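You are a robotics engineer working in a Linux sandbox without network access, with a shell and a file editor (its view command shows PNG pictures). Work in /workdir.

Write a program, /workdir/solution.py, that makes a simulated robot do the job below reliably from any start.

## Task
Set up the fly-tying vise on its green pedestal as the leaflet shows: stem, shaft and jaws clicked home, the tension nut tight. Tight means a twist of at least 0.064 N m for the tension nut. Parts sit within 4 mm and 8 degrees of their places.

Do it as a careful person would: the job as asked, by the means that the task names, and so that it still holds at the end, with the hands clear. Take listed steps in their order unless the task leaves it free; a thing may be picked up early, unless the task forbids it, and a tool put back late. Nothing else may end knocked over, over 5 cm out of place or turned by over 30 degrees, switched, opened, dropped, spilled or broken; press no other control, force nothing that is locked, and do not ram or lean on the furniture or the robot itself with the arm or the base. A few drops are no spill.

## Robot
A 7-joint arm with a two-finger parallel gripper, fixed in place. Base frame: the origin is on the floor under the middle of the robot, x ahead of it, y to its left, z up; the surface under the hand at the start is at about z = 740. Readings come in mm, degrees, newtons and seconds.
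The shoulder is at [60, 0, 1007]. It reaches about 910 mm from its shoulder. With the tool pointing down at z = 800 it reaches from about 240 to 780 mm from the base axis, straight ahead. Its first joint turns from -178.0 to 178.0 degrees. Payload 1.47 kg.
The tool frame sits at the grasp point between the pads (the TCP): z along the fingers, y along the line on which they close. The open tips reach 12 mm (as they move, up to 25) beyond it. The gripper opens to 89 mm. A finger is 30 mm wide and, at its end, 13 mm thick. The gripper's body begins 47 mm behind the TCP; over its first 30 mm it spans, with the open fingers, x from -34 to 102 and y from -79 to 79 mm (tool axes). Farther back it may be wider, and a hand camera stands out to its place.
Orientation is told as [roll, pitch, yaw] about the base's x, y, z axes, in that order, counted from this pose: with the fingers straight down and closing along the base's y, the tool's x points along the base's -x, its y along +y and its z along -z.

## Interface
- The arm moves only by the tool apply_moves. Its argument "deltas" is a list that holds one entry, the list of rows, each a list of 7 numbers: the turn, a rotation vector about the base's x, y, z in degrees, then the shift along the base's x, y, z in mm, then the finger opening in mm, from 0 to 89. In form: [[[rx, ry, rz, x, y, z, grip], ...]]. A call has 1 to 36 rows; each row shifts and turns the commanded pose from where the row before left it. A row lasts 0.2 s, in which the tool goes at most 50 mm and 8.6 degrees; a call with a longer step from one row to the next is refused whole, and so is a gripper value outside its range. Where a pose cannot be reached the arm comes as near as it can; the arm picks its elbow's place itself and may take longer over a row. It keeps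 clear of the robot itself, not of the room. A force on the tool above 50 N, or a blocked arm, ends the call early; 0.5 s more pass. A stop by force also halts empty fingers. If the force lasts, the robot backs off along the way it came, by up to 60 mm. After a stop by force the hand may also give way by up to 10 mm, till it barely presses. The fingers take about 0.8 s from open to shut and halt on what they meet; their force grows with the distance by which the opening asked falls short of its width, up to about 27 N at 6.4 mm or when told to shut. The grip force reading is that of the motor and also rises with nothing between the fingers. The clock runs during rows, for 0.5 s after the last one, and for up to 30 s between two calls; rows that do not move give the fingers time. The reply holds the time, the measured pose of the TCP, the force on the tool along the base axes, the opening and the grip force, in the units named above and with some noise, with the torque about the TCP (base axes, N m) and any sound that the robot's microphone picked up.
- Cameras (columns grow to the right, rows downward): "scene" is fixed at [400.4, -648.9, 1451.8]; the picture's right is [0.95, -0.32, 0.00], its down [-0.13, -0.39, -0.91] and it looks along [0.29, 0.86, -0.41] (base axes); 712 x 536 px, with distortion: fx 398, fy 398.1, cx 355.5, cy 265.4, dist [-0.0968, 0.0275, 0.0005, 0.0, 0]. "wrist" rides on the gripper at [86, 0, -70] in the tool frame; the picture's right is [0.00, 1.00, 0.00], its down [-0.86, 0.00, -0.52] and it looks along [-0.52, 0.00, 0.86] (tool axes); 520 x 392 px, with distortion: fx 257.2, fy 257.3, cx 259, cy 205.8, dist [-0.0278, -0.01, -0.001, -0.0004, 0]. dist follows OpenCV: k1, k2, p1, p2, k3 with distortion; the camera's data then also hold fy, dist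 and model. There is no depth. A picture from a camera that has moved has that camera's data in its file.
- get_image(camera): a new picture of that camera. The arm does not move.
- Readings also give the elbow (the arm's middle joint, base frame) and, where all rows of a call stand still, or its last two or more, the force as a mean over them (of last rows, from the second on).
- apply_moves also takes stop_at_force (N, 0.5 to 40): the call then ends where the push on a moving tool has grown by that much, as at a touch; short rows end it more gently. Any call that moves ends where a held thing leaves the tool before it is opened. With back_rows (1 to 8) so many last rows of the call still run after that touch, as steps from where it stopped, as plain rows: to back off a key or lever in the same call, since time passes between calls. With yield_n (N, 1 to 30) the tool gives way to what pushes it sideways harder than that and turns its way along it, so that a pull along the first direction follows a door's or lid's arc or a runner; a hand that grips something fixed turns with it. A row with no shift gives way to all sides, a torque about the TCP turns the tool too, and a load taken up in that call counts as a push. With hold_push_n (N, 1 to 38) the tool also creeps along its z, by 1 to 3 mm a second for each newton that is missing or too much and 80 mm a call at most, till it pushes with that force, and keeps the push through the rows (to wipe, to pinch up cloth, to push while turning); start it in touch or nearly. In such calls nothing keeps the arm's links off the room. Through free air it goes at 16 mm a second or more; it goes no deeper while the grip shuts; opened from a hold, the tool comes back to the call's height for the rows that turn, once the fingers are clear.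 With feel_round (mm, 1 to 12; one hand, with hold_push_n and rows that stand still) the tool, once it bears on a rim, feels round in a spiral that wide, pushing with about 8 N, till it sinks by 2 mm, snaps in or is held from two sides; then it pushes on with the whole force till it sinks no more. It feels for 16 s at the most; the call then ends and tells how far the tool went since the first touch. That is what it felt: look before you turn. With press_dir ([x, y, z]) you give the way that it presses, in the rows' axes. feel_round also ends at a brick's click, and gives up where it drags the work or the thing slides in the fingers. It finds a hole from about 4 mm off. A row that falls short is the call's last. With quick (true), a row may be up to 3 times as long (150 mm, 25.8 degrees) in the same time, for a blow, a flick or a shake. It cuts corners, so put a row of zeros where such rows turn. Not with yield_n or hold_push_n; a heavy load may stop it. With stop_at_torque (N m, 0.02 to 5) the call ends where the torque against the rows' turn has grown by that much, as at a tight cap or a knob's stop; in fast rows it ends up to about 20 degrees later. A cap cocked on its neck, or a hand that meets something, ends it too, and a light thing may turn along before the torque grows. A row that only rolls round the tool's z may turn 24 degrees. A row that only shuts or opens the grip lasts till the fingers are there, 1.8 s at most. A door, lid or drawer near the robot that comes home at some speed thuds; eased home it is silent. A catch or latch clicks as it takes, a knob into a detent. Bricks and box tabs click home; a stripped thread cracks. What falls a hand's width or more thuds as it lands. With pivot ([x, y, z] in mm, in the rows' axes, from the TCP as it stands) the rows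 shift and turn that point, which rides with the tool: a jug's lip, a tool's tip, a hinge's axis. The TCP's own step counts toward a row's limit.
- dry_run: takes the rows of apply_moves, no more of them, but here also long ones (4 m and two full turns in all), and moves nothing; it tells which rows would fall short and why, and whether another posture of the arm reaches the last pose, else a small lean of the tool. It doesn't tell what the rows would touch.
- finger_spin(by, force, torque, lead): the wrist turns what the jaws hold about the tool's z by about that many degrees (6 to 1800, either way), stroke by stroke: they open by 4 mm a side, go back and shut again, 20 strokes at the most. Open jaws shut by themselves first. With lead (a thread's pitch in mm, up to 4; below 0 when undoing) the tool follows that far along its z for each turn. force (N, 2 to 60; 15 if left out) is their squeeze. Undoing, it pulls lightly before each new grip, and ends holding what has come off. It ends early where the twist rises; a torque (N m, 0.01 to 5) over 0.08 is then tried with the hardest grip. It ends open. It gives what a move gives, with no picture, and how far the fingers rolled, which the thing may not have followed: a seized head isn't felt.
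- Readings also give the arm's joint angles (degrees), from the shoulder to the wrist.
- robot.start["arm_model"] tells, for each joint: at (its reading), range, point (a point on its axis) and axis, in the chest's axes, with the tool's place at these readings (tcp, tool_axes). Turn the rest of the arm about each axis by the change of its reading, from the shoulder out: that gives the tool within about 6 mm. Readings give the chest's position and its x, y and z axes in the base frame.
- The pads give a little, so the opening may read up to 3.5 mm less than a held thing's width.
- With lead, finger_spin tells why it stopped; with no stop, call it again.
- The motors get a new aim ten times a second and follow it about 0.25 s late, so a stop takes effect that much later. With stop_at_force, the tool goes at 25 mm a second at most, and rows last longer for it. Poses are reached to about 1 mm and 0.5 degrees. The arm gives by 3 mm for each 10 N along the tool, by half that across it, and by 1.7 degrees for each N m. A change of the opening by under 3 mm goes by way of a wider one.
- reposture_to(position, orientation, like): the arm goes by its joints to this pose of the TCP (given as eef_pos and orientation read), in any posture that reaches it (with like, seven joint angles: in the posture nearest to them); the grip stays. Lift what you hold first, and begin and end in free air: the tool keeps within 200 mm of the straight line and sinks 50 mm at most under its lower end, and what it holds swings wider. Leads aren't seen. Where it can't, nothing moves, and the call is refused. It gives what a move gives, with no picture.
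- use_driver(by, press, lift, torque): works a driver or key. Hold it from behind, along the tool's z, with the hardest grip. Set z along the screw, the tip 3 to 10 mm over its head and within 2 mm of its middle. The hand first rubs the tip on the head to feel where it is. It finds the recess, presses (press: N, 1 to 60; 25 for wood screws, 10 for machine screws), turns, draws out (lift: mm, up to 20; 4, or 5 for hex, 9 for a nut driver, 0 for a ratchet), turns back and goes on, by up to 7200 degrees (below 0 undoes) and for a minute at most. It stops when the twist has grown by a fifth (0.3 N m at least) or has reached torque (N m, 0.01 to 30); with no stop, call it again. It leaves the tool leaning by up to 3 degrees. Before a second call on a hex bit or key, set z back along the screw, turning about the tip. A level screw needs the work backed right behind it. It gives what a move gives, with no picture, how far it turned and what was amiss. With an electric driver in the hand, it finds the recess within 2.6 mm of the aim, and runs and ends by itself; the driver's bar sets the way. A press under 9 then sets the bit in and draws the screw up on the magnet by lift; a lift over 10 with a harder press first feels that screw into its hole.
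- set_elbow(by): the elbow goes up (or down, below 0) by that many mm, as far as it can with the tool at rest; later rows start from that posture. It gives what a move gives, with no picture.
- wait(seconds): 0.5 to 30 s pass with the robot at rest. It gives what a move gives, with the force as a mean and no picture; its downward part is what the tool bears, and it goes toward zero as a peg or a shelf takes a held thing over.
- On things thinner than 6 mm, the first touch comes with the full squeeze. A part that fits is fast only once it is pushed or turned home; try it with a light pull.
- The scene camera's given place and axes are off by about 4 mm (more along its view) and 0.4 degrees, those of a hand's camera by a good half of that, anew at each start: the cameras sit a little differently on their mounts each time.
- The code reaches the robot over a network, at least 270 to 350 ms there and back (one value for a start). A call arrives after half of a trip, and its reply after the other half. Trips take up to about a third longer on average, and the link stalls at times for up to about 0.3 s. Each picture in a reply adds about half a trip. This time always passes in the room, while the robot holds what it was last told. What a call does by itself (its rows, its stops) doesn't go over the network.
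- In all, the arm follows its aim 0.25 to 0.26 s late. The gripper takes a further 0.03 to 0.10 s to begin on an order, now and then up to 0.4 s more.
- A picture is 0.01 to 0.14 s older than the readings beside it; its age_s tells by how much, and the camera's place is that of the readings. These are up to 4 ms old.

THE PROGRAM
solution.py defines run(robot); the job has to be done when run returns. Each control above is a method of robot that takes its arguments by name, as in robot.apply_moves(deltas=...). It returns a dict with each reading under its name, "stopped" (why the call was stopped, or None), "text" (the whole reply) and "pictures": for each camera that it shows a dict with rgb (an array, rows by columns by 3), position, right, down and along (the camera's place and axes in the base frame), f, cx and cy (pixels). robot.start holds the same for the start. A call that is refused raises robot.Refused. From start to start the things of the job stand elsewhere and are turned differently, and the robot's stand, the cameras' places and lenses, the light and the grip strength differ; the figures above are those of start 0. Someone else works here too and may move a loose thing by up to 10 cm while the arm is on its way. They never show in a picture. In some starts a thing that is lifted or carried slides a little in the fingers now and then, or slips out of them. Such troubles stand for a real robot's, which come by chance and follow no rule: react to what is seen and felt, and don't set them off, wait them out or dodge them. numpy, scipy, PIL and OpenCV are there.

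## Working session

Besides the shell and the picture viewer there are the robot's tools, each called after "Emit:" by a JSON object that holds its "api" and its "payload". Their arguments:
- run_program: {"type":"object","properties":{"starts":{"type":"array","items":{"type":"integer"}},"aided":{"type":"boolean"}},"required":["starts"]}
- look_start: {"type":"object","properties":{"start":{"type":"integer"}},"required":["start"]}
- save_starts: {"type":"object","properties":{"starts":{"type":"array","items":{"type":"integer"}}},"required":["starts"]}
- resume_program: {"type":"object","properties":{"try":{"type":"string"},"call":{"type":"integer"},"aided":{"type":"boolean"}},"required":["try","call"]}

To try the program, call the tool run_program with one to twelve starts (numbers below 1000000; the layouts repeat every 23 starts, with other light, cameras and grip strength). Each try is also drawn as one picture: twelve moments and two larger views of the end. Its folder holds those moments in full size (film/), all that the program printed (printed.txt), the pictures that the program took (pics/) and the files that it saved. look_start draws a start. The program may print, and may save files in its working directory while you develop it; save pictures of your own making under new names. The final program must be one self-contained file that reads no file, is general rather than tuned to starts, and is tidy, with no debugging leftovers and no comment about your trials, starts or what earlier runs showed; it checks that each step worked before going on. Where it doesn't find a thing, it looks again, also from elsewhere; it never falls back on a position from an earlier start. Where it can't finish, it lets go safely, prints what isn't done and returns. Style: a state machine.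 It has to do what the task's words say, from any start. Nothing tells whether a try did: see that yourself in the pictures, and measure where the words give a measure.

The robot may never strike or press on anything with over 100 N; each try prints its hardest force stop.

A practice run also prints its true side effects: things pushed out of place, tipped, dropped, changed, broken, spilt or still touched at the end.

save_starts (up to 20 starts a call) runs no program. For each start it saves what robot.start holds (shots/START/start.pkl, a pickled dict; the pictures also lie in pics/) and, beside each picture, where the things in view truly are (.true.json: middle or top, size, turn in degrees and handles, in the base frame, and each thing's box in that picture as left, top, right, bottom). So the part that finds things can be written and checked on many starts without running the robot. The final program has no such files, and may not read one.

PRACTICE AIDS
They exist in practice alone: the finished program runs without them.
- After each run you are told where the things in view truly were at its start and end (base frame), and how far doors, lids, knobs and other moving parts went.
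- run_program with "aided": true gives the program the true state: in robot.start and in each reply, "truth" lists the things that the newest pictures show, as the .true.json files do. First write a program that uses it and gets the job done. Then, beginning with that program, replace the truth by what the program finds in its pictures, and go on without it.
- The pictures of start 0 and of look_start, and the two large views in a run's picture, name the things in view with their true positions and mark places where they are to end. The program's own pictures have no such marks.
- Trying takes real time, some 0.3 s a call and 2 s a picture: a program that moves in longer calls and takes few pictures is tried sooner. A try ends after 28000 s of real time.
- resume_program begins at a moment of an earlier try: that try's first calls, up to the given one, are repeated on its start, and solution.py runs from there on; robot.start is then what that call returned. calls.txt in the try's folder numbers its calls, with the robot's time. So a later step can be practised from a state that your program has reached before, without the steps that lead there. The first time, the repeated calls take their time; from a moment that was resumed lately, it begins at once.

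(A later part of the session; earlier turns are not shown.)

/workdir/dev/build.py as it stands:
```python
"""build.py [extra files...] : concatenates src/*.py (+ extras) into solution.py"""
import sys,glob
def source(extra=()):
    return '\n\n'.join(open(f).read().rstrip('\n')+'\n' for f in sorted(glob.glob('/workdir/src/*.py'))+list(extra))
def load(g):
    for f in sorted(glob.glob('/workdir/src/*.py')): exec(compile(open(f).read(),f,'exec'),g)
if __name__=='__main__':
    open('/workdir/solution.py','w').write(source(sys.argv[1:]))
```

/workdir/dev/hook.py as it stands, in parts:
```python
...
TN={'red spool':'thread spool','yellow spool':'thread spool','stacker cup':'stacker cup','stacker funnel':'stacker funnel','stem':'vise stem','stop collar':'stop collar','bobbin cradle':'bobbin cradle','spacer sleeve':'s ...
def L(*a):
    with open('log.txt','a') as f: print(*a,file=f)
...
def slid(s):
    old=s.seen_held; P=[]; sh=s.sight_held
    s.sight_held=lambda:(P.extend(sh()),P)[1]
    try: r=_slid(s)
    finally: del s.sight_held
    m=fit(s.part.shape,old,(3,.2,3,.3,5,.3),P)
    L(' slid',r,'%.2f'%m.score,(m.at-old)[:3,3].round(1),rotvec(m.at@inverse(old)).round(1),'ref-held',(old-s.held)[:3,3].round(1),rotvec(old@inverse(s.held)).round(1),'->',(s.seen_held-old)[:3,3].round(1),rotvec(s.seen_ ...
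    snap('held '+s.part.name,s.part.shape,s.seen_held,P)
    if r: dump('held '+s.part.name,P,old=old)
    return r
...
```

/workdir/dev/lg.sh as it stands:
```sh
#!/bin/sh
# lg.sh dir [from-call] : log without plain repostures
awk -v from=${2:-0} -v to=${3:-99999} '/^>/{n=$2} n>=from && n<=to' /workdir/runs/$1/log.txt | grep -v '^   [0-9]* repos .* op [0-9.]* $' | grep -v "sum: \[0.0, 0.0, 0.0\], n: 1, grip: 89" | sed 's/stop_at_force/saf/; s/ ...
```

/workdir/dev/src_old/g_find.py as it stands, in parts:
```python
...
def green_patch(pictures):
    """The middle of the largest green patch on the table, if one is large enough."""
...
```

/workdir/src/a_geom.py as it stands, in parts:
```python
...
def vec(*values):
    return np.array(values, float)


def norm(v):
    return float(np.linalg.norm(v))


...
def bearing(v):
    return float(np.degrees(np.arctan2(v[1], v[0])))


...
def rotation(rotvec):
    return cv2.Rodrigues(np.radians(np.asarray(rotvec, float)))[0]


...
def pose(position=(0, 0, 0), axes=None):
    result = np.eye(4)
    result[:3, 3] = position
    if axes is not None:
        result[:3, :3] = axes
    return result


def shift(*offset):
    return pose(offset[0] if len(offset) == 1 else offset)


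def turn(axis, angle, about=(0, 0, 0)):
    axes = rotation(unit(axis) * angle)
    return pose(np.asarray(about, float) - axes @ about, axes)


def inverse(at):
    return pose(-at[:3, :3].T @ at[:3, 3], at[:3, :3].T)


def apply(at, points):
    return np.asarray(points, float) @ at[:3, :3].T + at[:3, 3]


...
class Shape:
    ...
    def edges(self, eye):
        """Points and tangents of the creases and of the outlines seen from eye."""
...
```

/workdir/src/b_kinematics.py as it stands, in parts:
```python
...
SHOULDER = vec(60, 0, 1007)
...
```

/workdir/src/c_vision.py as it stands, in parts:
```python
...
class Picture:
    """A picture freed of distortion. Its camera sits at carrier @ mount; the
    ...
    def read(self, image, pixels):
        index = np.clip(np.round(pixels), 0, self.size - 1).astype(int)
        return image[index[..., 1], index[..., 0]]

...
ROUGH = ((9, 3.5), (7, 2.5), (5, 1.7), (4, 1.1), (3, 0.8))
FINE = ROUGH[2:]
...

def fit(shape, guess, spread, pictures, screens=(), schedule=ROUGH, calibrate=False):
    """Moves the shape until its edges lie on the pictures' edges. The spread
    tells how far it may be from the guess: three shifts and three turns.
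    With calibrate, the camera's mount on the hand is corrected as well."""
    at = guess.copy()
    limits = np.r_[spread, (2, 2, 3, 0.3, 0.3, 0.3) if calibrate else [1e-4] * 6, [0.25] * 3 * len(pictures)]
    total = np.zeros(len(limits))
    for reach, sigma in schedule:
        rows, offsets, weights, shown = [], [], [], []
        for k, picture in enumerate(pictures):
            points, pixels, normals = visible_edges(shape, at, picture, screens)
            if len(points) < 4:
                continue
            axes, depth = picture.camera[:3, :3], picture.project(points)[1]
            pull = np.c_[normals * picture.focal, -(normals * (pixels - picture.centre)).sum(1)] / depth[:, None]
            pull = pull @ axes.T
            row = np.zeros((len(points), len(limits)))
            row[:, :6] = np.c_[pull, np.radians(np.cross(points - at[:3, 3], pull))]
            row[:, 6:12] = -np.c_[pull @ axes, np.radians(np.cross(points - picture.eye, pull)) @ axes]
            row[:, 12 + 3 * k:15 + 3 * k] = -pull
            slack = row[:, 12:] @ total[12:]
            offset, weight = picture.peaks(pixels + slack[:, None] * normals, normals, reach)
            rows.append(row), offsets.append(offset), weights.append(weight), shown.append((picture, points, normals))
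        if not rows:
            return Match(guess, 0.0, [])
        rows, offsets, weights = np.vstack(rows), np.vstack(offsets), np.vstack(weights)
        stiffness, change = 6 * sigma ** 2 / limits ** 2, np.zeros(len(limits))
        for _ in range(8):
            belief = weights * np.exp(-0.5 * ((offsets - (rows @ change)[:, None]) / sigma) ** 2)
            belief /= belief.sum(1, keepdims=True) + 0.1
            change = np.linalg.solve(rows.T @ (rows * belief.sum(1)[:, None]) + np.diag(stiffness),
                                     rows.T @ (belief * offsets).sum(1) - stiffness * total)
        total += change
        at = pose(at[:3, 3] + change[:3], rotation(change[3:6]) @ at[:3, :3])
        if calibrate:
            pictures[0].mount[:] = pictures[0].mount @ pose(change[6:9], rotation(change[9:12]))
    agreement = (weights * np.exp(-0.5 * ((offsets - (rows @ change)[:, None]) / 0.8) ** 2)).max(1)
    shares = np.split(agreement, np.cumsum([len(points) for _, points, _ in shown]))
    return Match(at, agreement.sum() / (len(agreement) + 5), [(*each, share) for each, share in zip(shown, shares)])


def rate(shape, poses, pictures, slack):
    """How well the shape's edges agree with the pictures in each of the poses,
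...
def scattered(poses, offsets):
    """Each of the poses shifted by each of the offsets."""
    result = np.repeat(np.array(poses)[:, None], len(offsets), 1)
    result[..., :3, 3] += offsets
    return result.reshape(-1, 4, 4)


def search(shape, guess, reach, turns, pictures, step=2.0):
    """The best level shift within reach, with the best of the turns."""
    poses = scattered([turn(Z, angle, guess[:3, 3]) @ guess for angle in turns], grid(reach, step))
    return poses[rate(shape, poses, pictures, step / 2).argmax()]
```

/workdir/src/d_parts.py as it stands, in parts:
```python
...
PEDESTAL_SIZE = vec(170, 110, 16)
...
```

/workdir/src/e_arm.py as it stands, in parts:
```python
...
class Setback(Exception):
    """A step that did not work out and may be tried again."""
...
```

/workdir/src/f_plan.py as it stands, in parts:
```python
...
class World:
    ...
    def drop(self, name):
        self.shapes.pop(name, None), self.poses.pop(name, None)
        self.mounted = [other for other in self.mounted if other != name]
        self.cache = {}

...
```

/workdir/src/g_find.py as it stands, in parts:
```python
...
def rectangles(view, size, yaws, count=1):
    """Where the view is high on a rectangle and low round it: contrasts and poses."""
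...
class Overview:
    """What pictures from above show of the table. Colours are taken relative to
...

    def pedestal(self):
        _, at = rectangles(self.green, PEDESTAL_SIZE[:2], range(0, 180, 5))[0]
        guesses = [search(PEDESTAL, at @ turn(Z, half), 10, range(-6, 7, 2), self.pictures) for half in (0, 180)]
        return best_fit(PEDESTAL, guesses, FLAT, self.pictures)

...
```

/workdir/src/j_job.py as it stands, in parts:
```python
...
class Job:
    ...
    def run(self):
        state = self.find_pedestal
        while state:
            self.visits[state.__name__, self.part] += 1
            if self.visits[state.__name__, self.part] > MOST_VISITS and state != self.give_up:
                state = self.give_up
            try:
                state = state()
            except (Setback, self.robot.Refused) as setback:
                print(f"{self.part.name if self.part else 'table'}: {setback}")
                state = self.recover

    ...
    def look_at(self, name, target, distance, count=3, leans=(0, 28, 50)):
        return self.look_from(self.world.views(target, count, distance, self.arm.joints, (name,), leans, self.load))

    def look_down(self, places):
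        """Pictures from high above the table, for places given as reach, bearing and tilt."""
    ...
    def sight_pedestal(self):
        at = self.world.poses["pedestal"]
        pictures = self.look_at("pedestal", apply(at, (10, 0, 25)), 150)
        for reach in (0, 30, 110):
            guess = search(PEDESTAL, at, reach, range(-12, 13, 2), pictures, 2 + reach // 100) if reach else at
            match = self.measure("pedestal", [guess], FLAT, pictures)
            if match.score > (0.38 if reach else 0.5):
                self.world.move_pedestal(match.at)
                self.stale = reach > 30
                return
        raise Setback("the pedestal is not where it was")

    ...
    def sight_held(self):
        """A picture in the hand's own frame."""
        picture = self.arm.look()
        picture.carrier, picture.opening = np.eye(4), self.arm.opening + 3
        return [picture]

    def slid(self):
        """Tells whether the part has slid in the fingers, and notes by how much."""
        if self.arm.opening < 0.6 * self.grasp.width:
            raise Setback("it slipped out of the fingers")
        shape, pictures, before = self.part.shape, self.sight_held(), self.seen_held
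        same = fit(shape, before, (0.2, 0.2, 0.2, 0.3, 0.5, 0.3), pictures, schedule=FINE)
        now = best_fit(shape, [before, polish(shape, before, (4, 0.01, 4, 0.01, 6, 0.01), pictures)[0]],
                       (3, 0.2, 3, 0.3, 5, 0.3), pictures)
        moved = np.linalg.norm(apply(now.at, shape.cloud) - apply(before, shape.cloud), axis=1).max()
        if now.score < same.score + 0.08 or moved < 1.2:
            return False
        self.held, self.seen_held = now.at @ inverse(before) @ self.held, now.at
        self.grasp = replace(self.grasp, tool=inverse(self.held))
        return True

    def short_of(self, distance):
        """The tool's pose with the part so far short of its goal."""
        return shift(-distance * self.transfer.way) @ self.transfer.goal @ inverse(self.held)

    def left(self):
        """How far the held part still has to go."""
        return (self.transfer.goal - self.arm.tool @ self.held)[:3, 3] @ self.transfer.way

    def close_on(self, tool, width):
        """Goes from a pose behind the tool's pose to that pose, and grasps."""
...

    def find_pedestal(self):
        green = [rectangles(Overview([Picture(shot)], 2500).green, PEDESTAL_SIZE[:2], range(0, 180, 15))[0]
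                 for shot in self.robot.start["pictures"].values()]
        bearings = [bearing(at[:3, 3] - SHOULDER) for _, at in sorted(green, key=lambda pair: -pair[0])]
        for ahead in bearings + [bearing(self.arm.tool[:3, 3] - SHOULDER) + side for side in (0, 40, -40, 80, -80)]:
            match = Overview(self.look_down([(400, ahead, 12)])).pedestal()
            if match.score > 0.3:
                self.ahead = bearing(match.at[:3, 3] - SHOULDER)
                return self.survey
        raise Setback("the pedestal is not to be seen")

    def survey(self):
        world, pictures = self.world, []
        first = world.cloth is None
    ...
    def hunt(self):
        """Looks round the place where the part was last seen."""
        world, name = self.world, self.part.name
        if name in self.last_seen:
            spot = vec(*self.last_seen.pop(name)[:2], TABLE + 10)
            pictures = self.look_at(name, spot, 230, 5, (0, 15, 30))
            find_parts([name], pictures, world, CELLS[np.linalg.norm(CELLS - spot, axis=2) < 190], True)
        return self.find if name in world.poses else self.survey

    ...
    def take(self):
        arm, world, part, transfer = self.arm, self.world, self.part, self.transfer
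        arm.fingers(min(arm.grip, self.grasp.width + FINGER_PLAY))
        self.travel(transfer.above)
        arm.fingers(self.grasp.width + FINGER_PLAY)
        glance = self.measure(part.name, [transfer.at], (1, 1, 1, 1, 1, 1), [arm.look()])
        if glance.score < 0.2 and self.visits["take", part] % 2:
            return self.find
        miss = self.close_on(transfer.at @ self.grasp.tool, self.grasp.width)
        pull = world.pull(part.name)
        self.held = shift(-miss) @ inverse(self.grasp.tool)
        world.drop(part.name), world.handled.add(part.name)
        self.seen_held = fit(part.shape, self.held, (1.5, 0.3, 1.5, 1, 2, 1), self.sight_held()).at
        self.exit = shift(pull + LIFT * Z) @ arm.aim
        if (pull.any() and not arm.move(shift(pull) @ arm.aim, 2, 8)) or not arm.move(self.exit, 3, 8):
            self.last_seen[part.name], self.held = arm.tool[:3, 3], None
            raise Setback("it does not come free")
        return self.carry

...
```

```bash
cd /workdir/runs && W=200 ../dev/lg.sh 035_start3 261 | grep -v "n: 1, grip\|push: 1,\|^> .* \(choose\|aim\|plan\|let_go\|carry\|take\)\|saf: 8"
```

```text
> 263 check stacker funnel cpu 37
 measure pedestal 0.64 moved [ 0.5 -0.2  0. ] [ 0. -0. -0.]  err [ 0.6  0.6 -0.2] 3
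 measure stacker funnel 0.56 moved [-0.3  0.5  0.5] [-0.3  0.1 -7.7] rel [-0.3 -0.5  0.5] r[ 0.1 -0.3 -7.7] err [-0.6  0.2  0.5] 3
> 282 turn_pedestal stem cpu 38
 drags S park [] 5s
> 282 drag stem cpu 43
   286 apply {saf: 4, sum: [-0.0, 0.0, -45.0], n: 15, grip: 30.8} t 477.2 [479.8, 296.9, 783.4] F [0.5, -1.1, 0.0] op 30.6 
   288 apply {saf: 25, sum: [16.5, -0.7, -0.0], n: 6, grip: 0.0} t 480.9 [490.6, 296.7, 784.2] F [-8.4, -0.2, 2.4] op 21.6 
> 290 turn_pedestal stem cpu 43
 measure pedestal 0.63 moved [-5.  -0.4 -0. ] [ 0.  -0.  -0.7]  err [-0.4  0.7 -0.2] 3
 drags  park [] 6s
> 299 find stem cpu 50
 close stem 0.59 [251.  660.5 748.5] r[  0.   -0.  -49.7] moved [-1.2  0.7  0.4] tilt 0 err [0.  0.5 0.1] 3
 plan fit g0.0 c0.1 lean 0/0 short 0 w 9.3 [  0.    0.  136.2] r[127.3 127.3   0. ] 0s
 measure stem 0.48 moved [-0.4 -0.4  0.5] [-0.9  0.1  0. ]  err [-0.3  1.3  0.6] 1
   315 apply {saf: 4, sum: [0.0, -0.0, -45.0], n: 15, grip: 18.3} t 532.4 [250.6, 660.7, 884.4] F [0.1, -0.6, 0.4] op 18.1 
 slid False 0.56 [-1.5  0.  -0.1] [ 0.1 -0.6  0. ] ref-held [-0.1 -0.   0.3] [-0.1 -0.7 -0.3] -> [0. 0. 0.] [0. 0. 0.]
> 322 put_on stem cpu 51
   323 apply {push: 4, n: 21, grip: 0.0} t 550.8 [491.4, 294.8, 893.5] F [-1.0, -0.6, 2.1] op 9.3 left 2.1 side [-0.4 -0.7 -0. ] 
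   324 apply {push: 4, n: 7, grip: 0.0} t 553.0 [491.4, 294.9, 893.5] F [0.2, -0.2, 2.4] op 9.3 left 2.2 side [-0.8 -1.  -0. ] 
   325 apply {push: 6.0, n: 7, grip: 0.0} t 555.2 [489.9, 295.2, 893.2] F [-1.7, -0.9, 4.3] op 9.3 left 1.3 side [-0.2 -0.8 -0. ] heard: snap
> 328 check stem cpu 51
 measure pedestal 0.61 moved [-0.1 -0.2 -0. ] [ 0.   0.  -0.2]  err [-0.5  0.5 -0.2] 3
 measure stem 0.57 moved [-0.5 -0.1 -0.1] [-0.1  0.1 -0.8] rel [ 0.3 -0.4 -0.1] r[-0.1 -0.1 -0.8] err [-0.3  0.4 -0.6] 3
 measure stem 0.56 moved [ 0.5 -0.3 -0.1] [ 0.  -0.1  0. ] rel [ 0.3  0.2 -0.2] r[ 0.  -0.1  0. ] err [ 0.1  0.1 -0.7] 3
> 359 find stop collar cpu 52
 close stop collar 0.68 [149.4 707.3 740. ] r[-0.  0. 12.] moved [-4.   2.2 -1.6] tilt 0 err [-0.6  0.3 -0. ] 3
 plan fit g0.0 c0.7 lean 0/0 short 28 w 21.3 [ 0.   0.  26.4] r[  0. 180.   0.] 3s
 measure stop collar 0.70 moved [ 0.1 -0.2 -0.3] [ 0.  -0.2  0. ]  err [-0.5  0.1 -0.3] 1
   373 apply {saf: 4, sum: [-0.0, -0.0, -40.0], n: 14, grip: 30.3} t 632.3 [148.9, 706.7, 770.4] F [-0.5, -0.6, 0.0] op 30.2 
   374 apply {saf: 2, sum: [-0.0, -0.0, -8.5], n: 13, grip: 30.3} t 635.8 [149.7, 707.0, 764.6] F [-0.4, -1.0, 1.4] op 30.2 stopped in row 13: the force on the tool changed by as much as was asked; th
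 slid False 0.61 [-1.  -0.   1.1] [-0.  -0.1 -0. ] ref-held [ 0.1 -0.   1.1] [-0.3  0.1  0. ] -> [0. 0. 0.] [0. 0. 0.]
> 380 put_on stop collar cpu 56
   381 apply {push: 4, n: 36, grip: 0.0} t 654.6 [490.2, 294.7, 887.6] F [1.2, -1.8, -1.2] op 21.6 left 46.6 side [-0.3  0.1 -0. ] 
   382 apply {push: 4, n: 17, grip: 0.0} t 658.8 [491.2, 294.2, 867.3] F [2.7, -1.6, 0.5] op 21.6 left 26.5 side [-0.2 -0.2  0. ] 
> 385 check stop collar cpu 56
 measure pedestal 0.57 moved [-0.1  0.1 -0. ] [ 0.  -0.   0.1]  err [-0.7  0.6 -0.2] 3
 measure stop collar 0.60 moved [0.2 0.2 0.1] [ 1.1 -0.3 -0. ] rel [ 0.   0.2 -0.1] r[-0.1  1.1 -0. ] err [0.2 0.3 0. ] 3
 measure stem 0.63 moved [-0.1 -0.6 -0.2] [ 0.   0.1 -0. ] rel [ 0.9  0.3 -0.4] r[-0.1 -0.1 -0. ] err [ 0.2 -0.5 -0.8] 3
> 419 find bobbin cradle cpu 58
 close bobbin cradle 0.55 [338.9 305.6 739.4] r[ 2.  -3.6 98.9] moved [-1.4  3.4 -4.4] tilt 4 err [-0.2  0.5 -2. ] 3
 plan fit g0.3 c0.8 lean 4/0 short 16 w 19.6 [ 0.   0.  28.2] r[  0. 180.   0.] 0s
 measure bobbin cradle 0.58 moved [0.1 0.2 0.3] [-0.1  0.2  0.6]  err [ 0.8  0.9 -1.6] 1
   436 apply {saf: 4, sum: [0.5, 2.5, -39.9], n: 14, grip: 28.6} t 741.3 [337.6, 302.8, 772.0] F [-0.2, 0.3, -0.3] op 28.7 
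   437 apply {saf: 2, sum: [0.1, 0.3, -8.3], n: 12, grip: 28.6} t 744.1 [338.1, 303.0, 766.4] F [-0.6, 0.5, -0.7] op 28.7 stopped in row 10: the force on the tool changed by as much as was asked; the 
 slid False 0.50 [-0.9 -0.   1. ] [-0.  -0.7  0.2] ref-held [ 0.1 -0.2 -0.5] [-0.5  0.2  0.9] -> [0. 0. 0.] [0. 0. 0.]
> 447 put_on bobbin cradle cpu 59
   448 apply {push: 4, n: 36, grip: 0.0} t 768.7 [491.7, 294.0, 882.0] F [0.0, -0.9, -0.2] op 18.5 left 30.3 side [-0.2 -0.5  0. ] 
   449 apply {push: 4, n: 13, grip: 0.0} t 772.2 [490.6, 294.4, 861.7] F [-1.7, -0.8, 3.9] op 18.5 left 8.5 side [-0.5  0.4  0. ] 
> 452 check bobbin cradle cpu 59
 measure pedestal 0.67 moved [ 0.4 -0.4  0. ] [ 0.  -0.   0.1]  err [-0.3  0.2 -0.2] 1
 measure bobbin cradle 0.48 moved [0.2 0.6 0. ] [-3.9  1.   0.1] rel [ 0.2  0.4 -0.4] r[ 0.3 -4.1  0.1] err [ 0.6 -0.1 -1.4] 3
> 468 straighten bobbin cradle cpu 60
 measure stem 0.55 moved [-0.3  0.8  0. ] [-0.  -0.1 -0. ] rel [ 0.3 -0.2 -0.3] r[ 0.  -0.1 -0. ] err [ 0.2  0.  -0.8] 3
> 475 find spacer sleeve cpu 60
 close spacer sleeve 0.58 [222.1 601.9 748. ] r[ 0.   0.  -0.3] moved [-2.4  2.3 -0.8] tilt 0 err [ 1.1 -0.1 -0.2] 3
 plan fit g0.0 c0.3 lean 0/0 short 4 w 15.8 [ 0.   0.  25.5] r[  0. 180.   0.] 0s
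 measure spacer sleeve 0.66 moved [-0.7  0.2 -0.4] [-0.  -0.1  0. ]  err [ 0.4  0.  -0.7] 1
   491 apply {saf: 4, sum: [-0.0, 0.0, -40.0], n: 14, grip: 24.8} t 841.7 [222.1, 602.0, 777.2] F [0.2, -0.4, 0.6] op 25.0 
   492 apply {saf: 2, sum: [-0.0, 0.0, -7.4], n: 11, grip: 24.8} t 844.8 [222.8, 601.6, 773.3] F [0.3, -0.2, 0.1] op 25.0 stopped in row 11: the force on the tool changed by as much as was asked; the 
 slid False 0.52 [-0.4  0.   0.3] [-0.  -0.9 -0. ] ref-held [ 0.1 -0.1  0.5] [-0.3  0.3  0. ] -> [0. 0. 0.] [0. 0. 0.]
> 498 put_on spacer sleeve cpu 62
   499 apply {push: 4, n: 36, grip: 0.0} t 863.1 [489.4, 294.1, 871.0] F [0.1, 0.5, 1.2] op 15.9 left 5.8 side [ 0.5 -0.6  0. ] 
> 502 check spacer sleeve cpu 62
 measure pedestal 0.59 moved [-0.2 -0.3 -0. ] [ 0.  -0.  -0.1]  err [-0.5 -0.1 -0.2] 3
 measure spacer sleeve 0.57 moved [0.1 0.6 1. ] [-3.2 -0.2  1. ] rel [-0.5 -0.3  0.7] r[ 1.3 -3.   1. ] err [ 0.   0.8 -0.2] 3
 measure stem 0.50 moved [0.1 0.9 0.3] [0.1 0.1 0. ] rel [-0.6 -0.4  0. ] r[-0.1 -0.   0. ] err [ 0.2  0.4 -0.5] 3
> 534 find sight arm cpu 63
 close sight arm 0.59 [ 70.6 378.1 740.8] r[ -3.1   1.8 -43.7] moved [-2.8  2.  -0.2] tilt 3 err [ 0.5 -0.8  0. ] 3
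 plan fit g0.1 c0.3 lean 2/5 short 0 w 19.7 [ 0.  -1.7 26.3] r[-124.7 -124.7   -5.4] 0s
 measure sight arm 0.02 moved [-0.5  0.1  0.1] [ 0.  -0.3  0.1]  err [  9.9 -79.8  -0. ] 1
> 545 find sight arm cpu 64
 close sight arm 0.23 [ 80.2 396.6 779. ] r[-38.5 -87.  113.3] moved [ 62.3 -82.4  13.8] tilt 76 err [  72.8 -162.2   13.8] 3
Traceback (most recent call last):
  File "solution.py", line 2385, in run
    try: J.run()
         ~~~~~^^
  File "solution.py", line 1769, in run
    state = state()
  File "solution.py", line 2370, in g
    try: r=f(s)
           ~^^^
  File "solution.py", line 1987, in find
    world.blanks += [(part.name, apply(world.poses[part.name], part.mark))] * (match.score < 0.22)
                    ~~~~~~~~~~~~~~~~~~~~~~~~~~~~~~~~~~~~~~~~~~~~~~~~~~~~~~~~^~~~~~~~~~~~~~~~~~~~~~
TypeError: can't multiply sequence by non-int of type 'numpy.bool'
```

```bash
cd /workdir/runs && awk '/^> 452/,/^> 468/' 035_start3/log.txt | cut -c1-250; grep -c REFUSED 035_start3/log.txt; ls 035_start3 | tr '\n' ' '
```

```text
> 452 check bobbin cradle cpu 59
   453 repos  t 780.4 [511.5, 322.6, 961.2] F [-0.4, 0.4, -0.1] op 28.9 
   454 repos  t 782.7 [518.9, 349.7, 1016.8] F [-0.1, -0.1, 0.3] op 28.9 
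   455 repos  t 784.9 [509.3, 375.7, 1074.9] F [0.5, 0.5, -0.6] op 28.9 
   456 repos  t 786.5 [508.7, 375.6, 884.9] F [0.3, 0.1, -0.4] op 28.9 
   457 apply {sum: [0.0, 0.0, 0.0], n: 1, grip: 89.0} t 788.2 [509.1, 375.1, 885.2] F [0.0, -0.7, -1.1] op 89.0 
 measure pedestal 0.67 moved [ 0.4 -0.4  0. ] [ 0.  -0.   0.1]  err [-0.3  0.2 -0.2] 1
   459 repos  t 791.3 [480.3, 336.7, 1070.4] F [0.2, 0.6, 0.0] op 89.0 
   460 repos  t 793.4 [479.5, 336.2, 961.6] F [-0.8, -0.5, 0.0] op 89.0 
   462 repos  t 795.9 [501.3, 424.2, 957.5] F [0.2, -0.3, 0.0] op 89.0 
   463 repos  t 797.7 [513.7, 385.0, 967.3] F [-0.4, -0.6, 0.2] op 89.0 
   465 repos  t 800.4 [507.7, 372.5, 960.3] F [0.4, 1.0, -0.6] op 89.0 
   466 repos  t 802.5 [508.3, 352.0, 959.6] F [0.0, 0.5, 0.4] op 89.0 
   467 repos  t 804.6 [513.7, 328.6, 966.4] F [-0.2, -0.6, 0.1] op 89.0 
 measure bobbin cradle 0.48 moved [0.2 0.6 0. ] [-3.9  1.   0.1] rel [ 0.2  0.4 -0.4] r[ 0.3 -4.1  0.1] err [ 0.6 -0.1 -1.4] 3
> 468 straighten bobbin cradle cpu 60
4
calls.txt ck0091.pkl ck0139.pkl ck0182.pkl ck0236.pkl ck0282.pkl ck0290.pkl ck0299.pkl ck0351.pkl ck0410.pkl ck0468.pkl ck0526.pkl f0101_find_red_spool.jpg f0107_take_red_spool.jpg f0114_held_red_spool.jpg f0139_check_red_spool.jpg f0149_find_yellow_spool.jpg f0154_take_yellow_spool.jpg f0160_held_yellow_spool.jpg f0182_check_yellow_spool.jpg f0193_find_stacker_cup.jpg f0199_take_stacker_cup.jpg f0206_held_stacker_cup.jpg f0210_held_stacker_cup.jpg f0236_check_stacker_cup.jpg f0248_find_stacker_funnel.jpg f0252_take_stacker_funnel.jpg f0258_held_stacker_funnel.jpg f0282_check_stacker_funnel.jpg f0310_find_stem.jpg f0314_take_stem.jpg f0321_held_stem.jpg f0351_check_stem.jpg f0359_aim_stem.jpg f0369_find_stop_collar.jpg f0372_take_stop_collar.jpg f0379_held_stop_collar.jpg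 f0410_check_stop_collar.jpg f0419_aim_stem.jpg f0430_find_bobbin_cradle.jpg f0435_take_bobbin_cradle.jpg f0446_held_bobbin_cradle.jpg f0468_check_bobbin_cradle.jpg f0475_aim_stem.jpg f0486_find_spacer_sleeve.jpg f0490_take_spacer_sleeve.jpg f0497_held_spacer_sleeve.jpg f0526_check_spacer_sleeve.jpg f0534_aim_stem.jpg f0541_find_sight_arm.jpg f0545_take_sight_arm.jpg f0552_find_sight_arm.jpg film film.png log.txt p0206_held_stacker_cup.pkl p0248_find_stacker_funnel.pkl p0552_find_sight_arm.pkl pics printed.txt solution.py 
```

View /workdir/runs/035_start3/film.png

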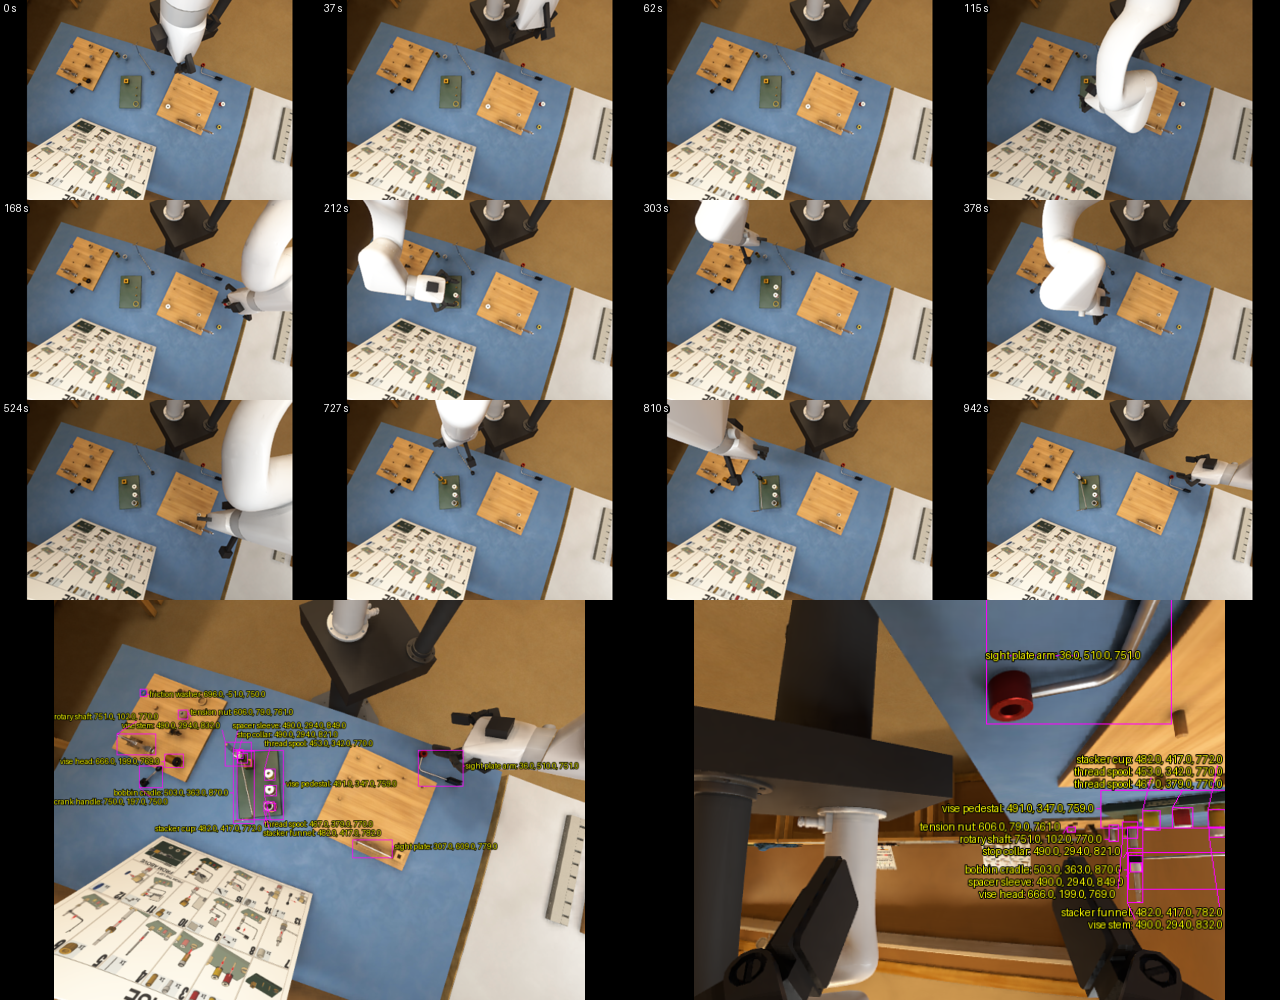

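```bash
cd /workdir && cat > dev/ed.py <<'E'
def sub(f,*pairs):
    f='/workdir/'+f; s=open(f).read()
    for a,b in zip(pairs[::2],pairs[1::2]):
        assert s.count(a)==1,(f,s.count(a),a[:70]); s=s.replace(a,b)
    open(f,'w').write(s)
def method(name,text,f='src/j_job.py',indent='    '):
    import re
    f='/workdir/'+f; s=open(f).read()
    m=re.search(r'^%sdef %s\(.*?(?=^%s[^\s)]|^\S|\Z)'%(indent,name,indent),s,re.S|re.M); assert m,name
    old=m.group(0); tail=old[len(old.rstrip('\n')):]
    open(f,'w').write(s[:m.start()]+text.strip('\n')+tail+s[m.end():] if text else s[:m.start()]+s[m.end():])
def function(f,name,text): method(name,text,f,'')
E
cd dev && python - <<'E'
from ed import *
sub('src/c_vision.py','''def fit(shape, guess, spread, pictures, screens=(), schedule=ROUGH, calibrate=False):
    """Moves the shape until its edges lie on the pictures' edges. The spread
    tells how far it may be from the guess: three shifts and three turns.
''','''def fit(shape, guess, spread, pictures, screens=(), schedule=ROUGH, calibrate=False, pivot=(0, 0, 0)):
    """Moves the shape until its edges lie on the pictures' edges. The spread tells
    how far it may be from the guess: three shifts, and three turns about its pivot.
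''','np.cross(points - at[:3, 3], pull)','np.cross(points - apply(at, pivot), pull)',
'''        at = pose(at[:3, 3] + change[:3], rotation(change[3:6]) @ at[:3, :3])
''','''        at = shift(change[:3]) @ turn(change[3:6], norm(change[3:6]), apply(at, pivot)) @ at
''')
method('find_pedestal','''
    def find_pedestal(self):
        pictures = [Picture(shot) for shot in self.robot.start["pictures"].values()]
        start = bearing(self.arm.tool[:3, 3] - SHOULDER)
        for side in (0, -35, 35, -70):
            contrast, at = max((Overview([picture], 2500).green_patch() for picture in pictures),
                               key=lambda pair: pair[0])
            if contrast > 0.42:
                self.ahead = bearing(at[:3, 3] - SHOULDER)
                return self.survey
            pictures = self.look_down([(500, start + side, 25)])
        raise Setback("the pedestal is not to be seen")
''')
sub('src/g_find.py','''    def pedestal(self):
        _, at = rectangles(self.green, PEDESTAL_SIZE[:2], range(0, 180, 5))[0]
''','''    def green_patch(self):
        return rectangles(self.green, PEDESTAL_SIZE[:2], range(0, 180, 5))[0]

    def pedestal(self):
        _, at = self.green_patch()
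''')
method('slid','''
    def slid(self):
        """Tells whether the part has slid in the fingers, and notes by how much. One
        picture tells little of depth, so it is taken to slide the way that it hangs."""
        if self.arm.opening < 0.6 * self.grasp.width:
            raise Setback("it slipped out of the fingers")
        pictures, before = self.sight_held(), self.seen_held
        same = self.fit_held(before, (0.05, 0.05, 0.01, 0.1, 0.2, 0.1), pictures)
        slides = vec(1, 0, 0) if abs(self.arm.tool[2, 0]) > 0.7 else vec(0, 0, 1)
        poses = scattered([turn(Y, angle, 15 * Z) @ before for angle in range(-16, 17, 2)],
                          np.outer(np.arange(-10, 10.1, 0.5), slides))
        guesses = before, poses[rate(self.part.shape, poses, pictures, 0.5).argmax()]
        now = max((self.fit_held(guess, np.r_[3 * slides + 0.01, 0.1, 4, 0.1], pictures) for guess in guesses),
                  key=lambda match: match.score)
        cloud = self.part.shape.cloud
        if now.score < same.score + 0.1 or np.linalg.norm(apply(now.at, cloud) - apply(before, cloud), axis=1).max() < 1.2:
            return False
        self.held, self.seen_held = now.at @ inverse(before) @ self.held, now.at
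        self.grasp = replace(self.grasp, tool=inverse(self.held))
        return True

    def fit_held(self, guess, spread, pictures):
        return fit(self.part.shape, guess, spread, pictures, schedule=FINE, pivot=apply(inverse(guess), 15 * Z))
''')
sub('src/j_job.py','''self.seen_held = fit(part.shape, self.held, (1.5, 0.3, 1.5, 1, 2, 1), self.sight_held()).at''',
'''self.seen_held = self.fit_held(self.held, (0.7, 0.3, 0.01, 0.5, 1, 0.5), self.sight_held()).at''',
'''            world.blanks += [(part.name, apply(world.poses[part.name], part.mark))] * (match.score < 0.22)
''','''            if match.score < 0.24:
                world.blanks.append((part.name, apply(world.poses[part.name], part.mark)))
''','''        if glance.score < 0.2 and self.visits["take", part] % 2:
            return self.find
''','''        if glance.score < 0.2 and self.visits["take", part] != 3:
            world.drop(part.name)
            return self.hunt
''','''pictures = self.look_at(name, spot, 230, 5, (0, 15, 30))''','''pictures = self.look_at(name, spot, 215 + self.part.shape.radius, 5, (0, 15, 30))''',
'''apply(at, (10, 0, 25)), 150)
        for reach''','''apply(at, (10, 0, 25)), 230 if "stem" in self.world.mounted else 150)
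        for reach''')
sub('dev/hook.py','''    m=fit(s.part.shape,old,(3,.2,3,.3,5,.3),P)
    L(' slid',r,'%.2f'%m.score,''','''    m=s.fit_held(old,(.01,.2,3,.1,4,.1),P); T=[t for t in R.last if t['name']==TN[s.part.name]]; c=apply(s.arm.tool@s.held,s.part.shape.middle)
    tr=(s.arm.tool[:3,:3].T@(min(T,key=lambda t:norm(c-t['centre']))['centre']-c)).round(1) if T else ''
    L(' slid',r,'true',tr,'%.2f/%.2f'%(m.score,s.fit_held(old,(.05,.05,.01,.1,.2,.1),P).score),''')
E
python build.py hook.py
```

```text
(no output)
```

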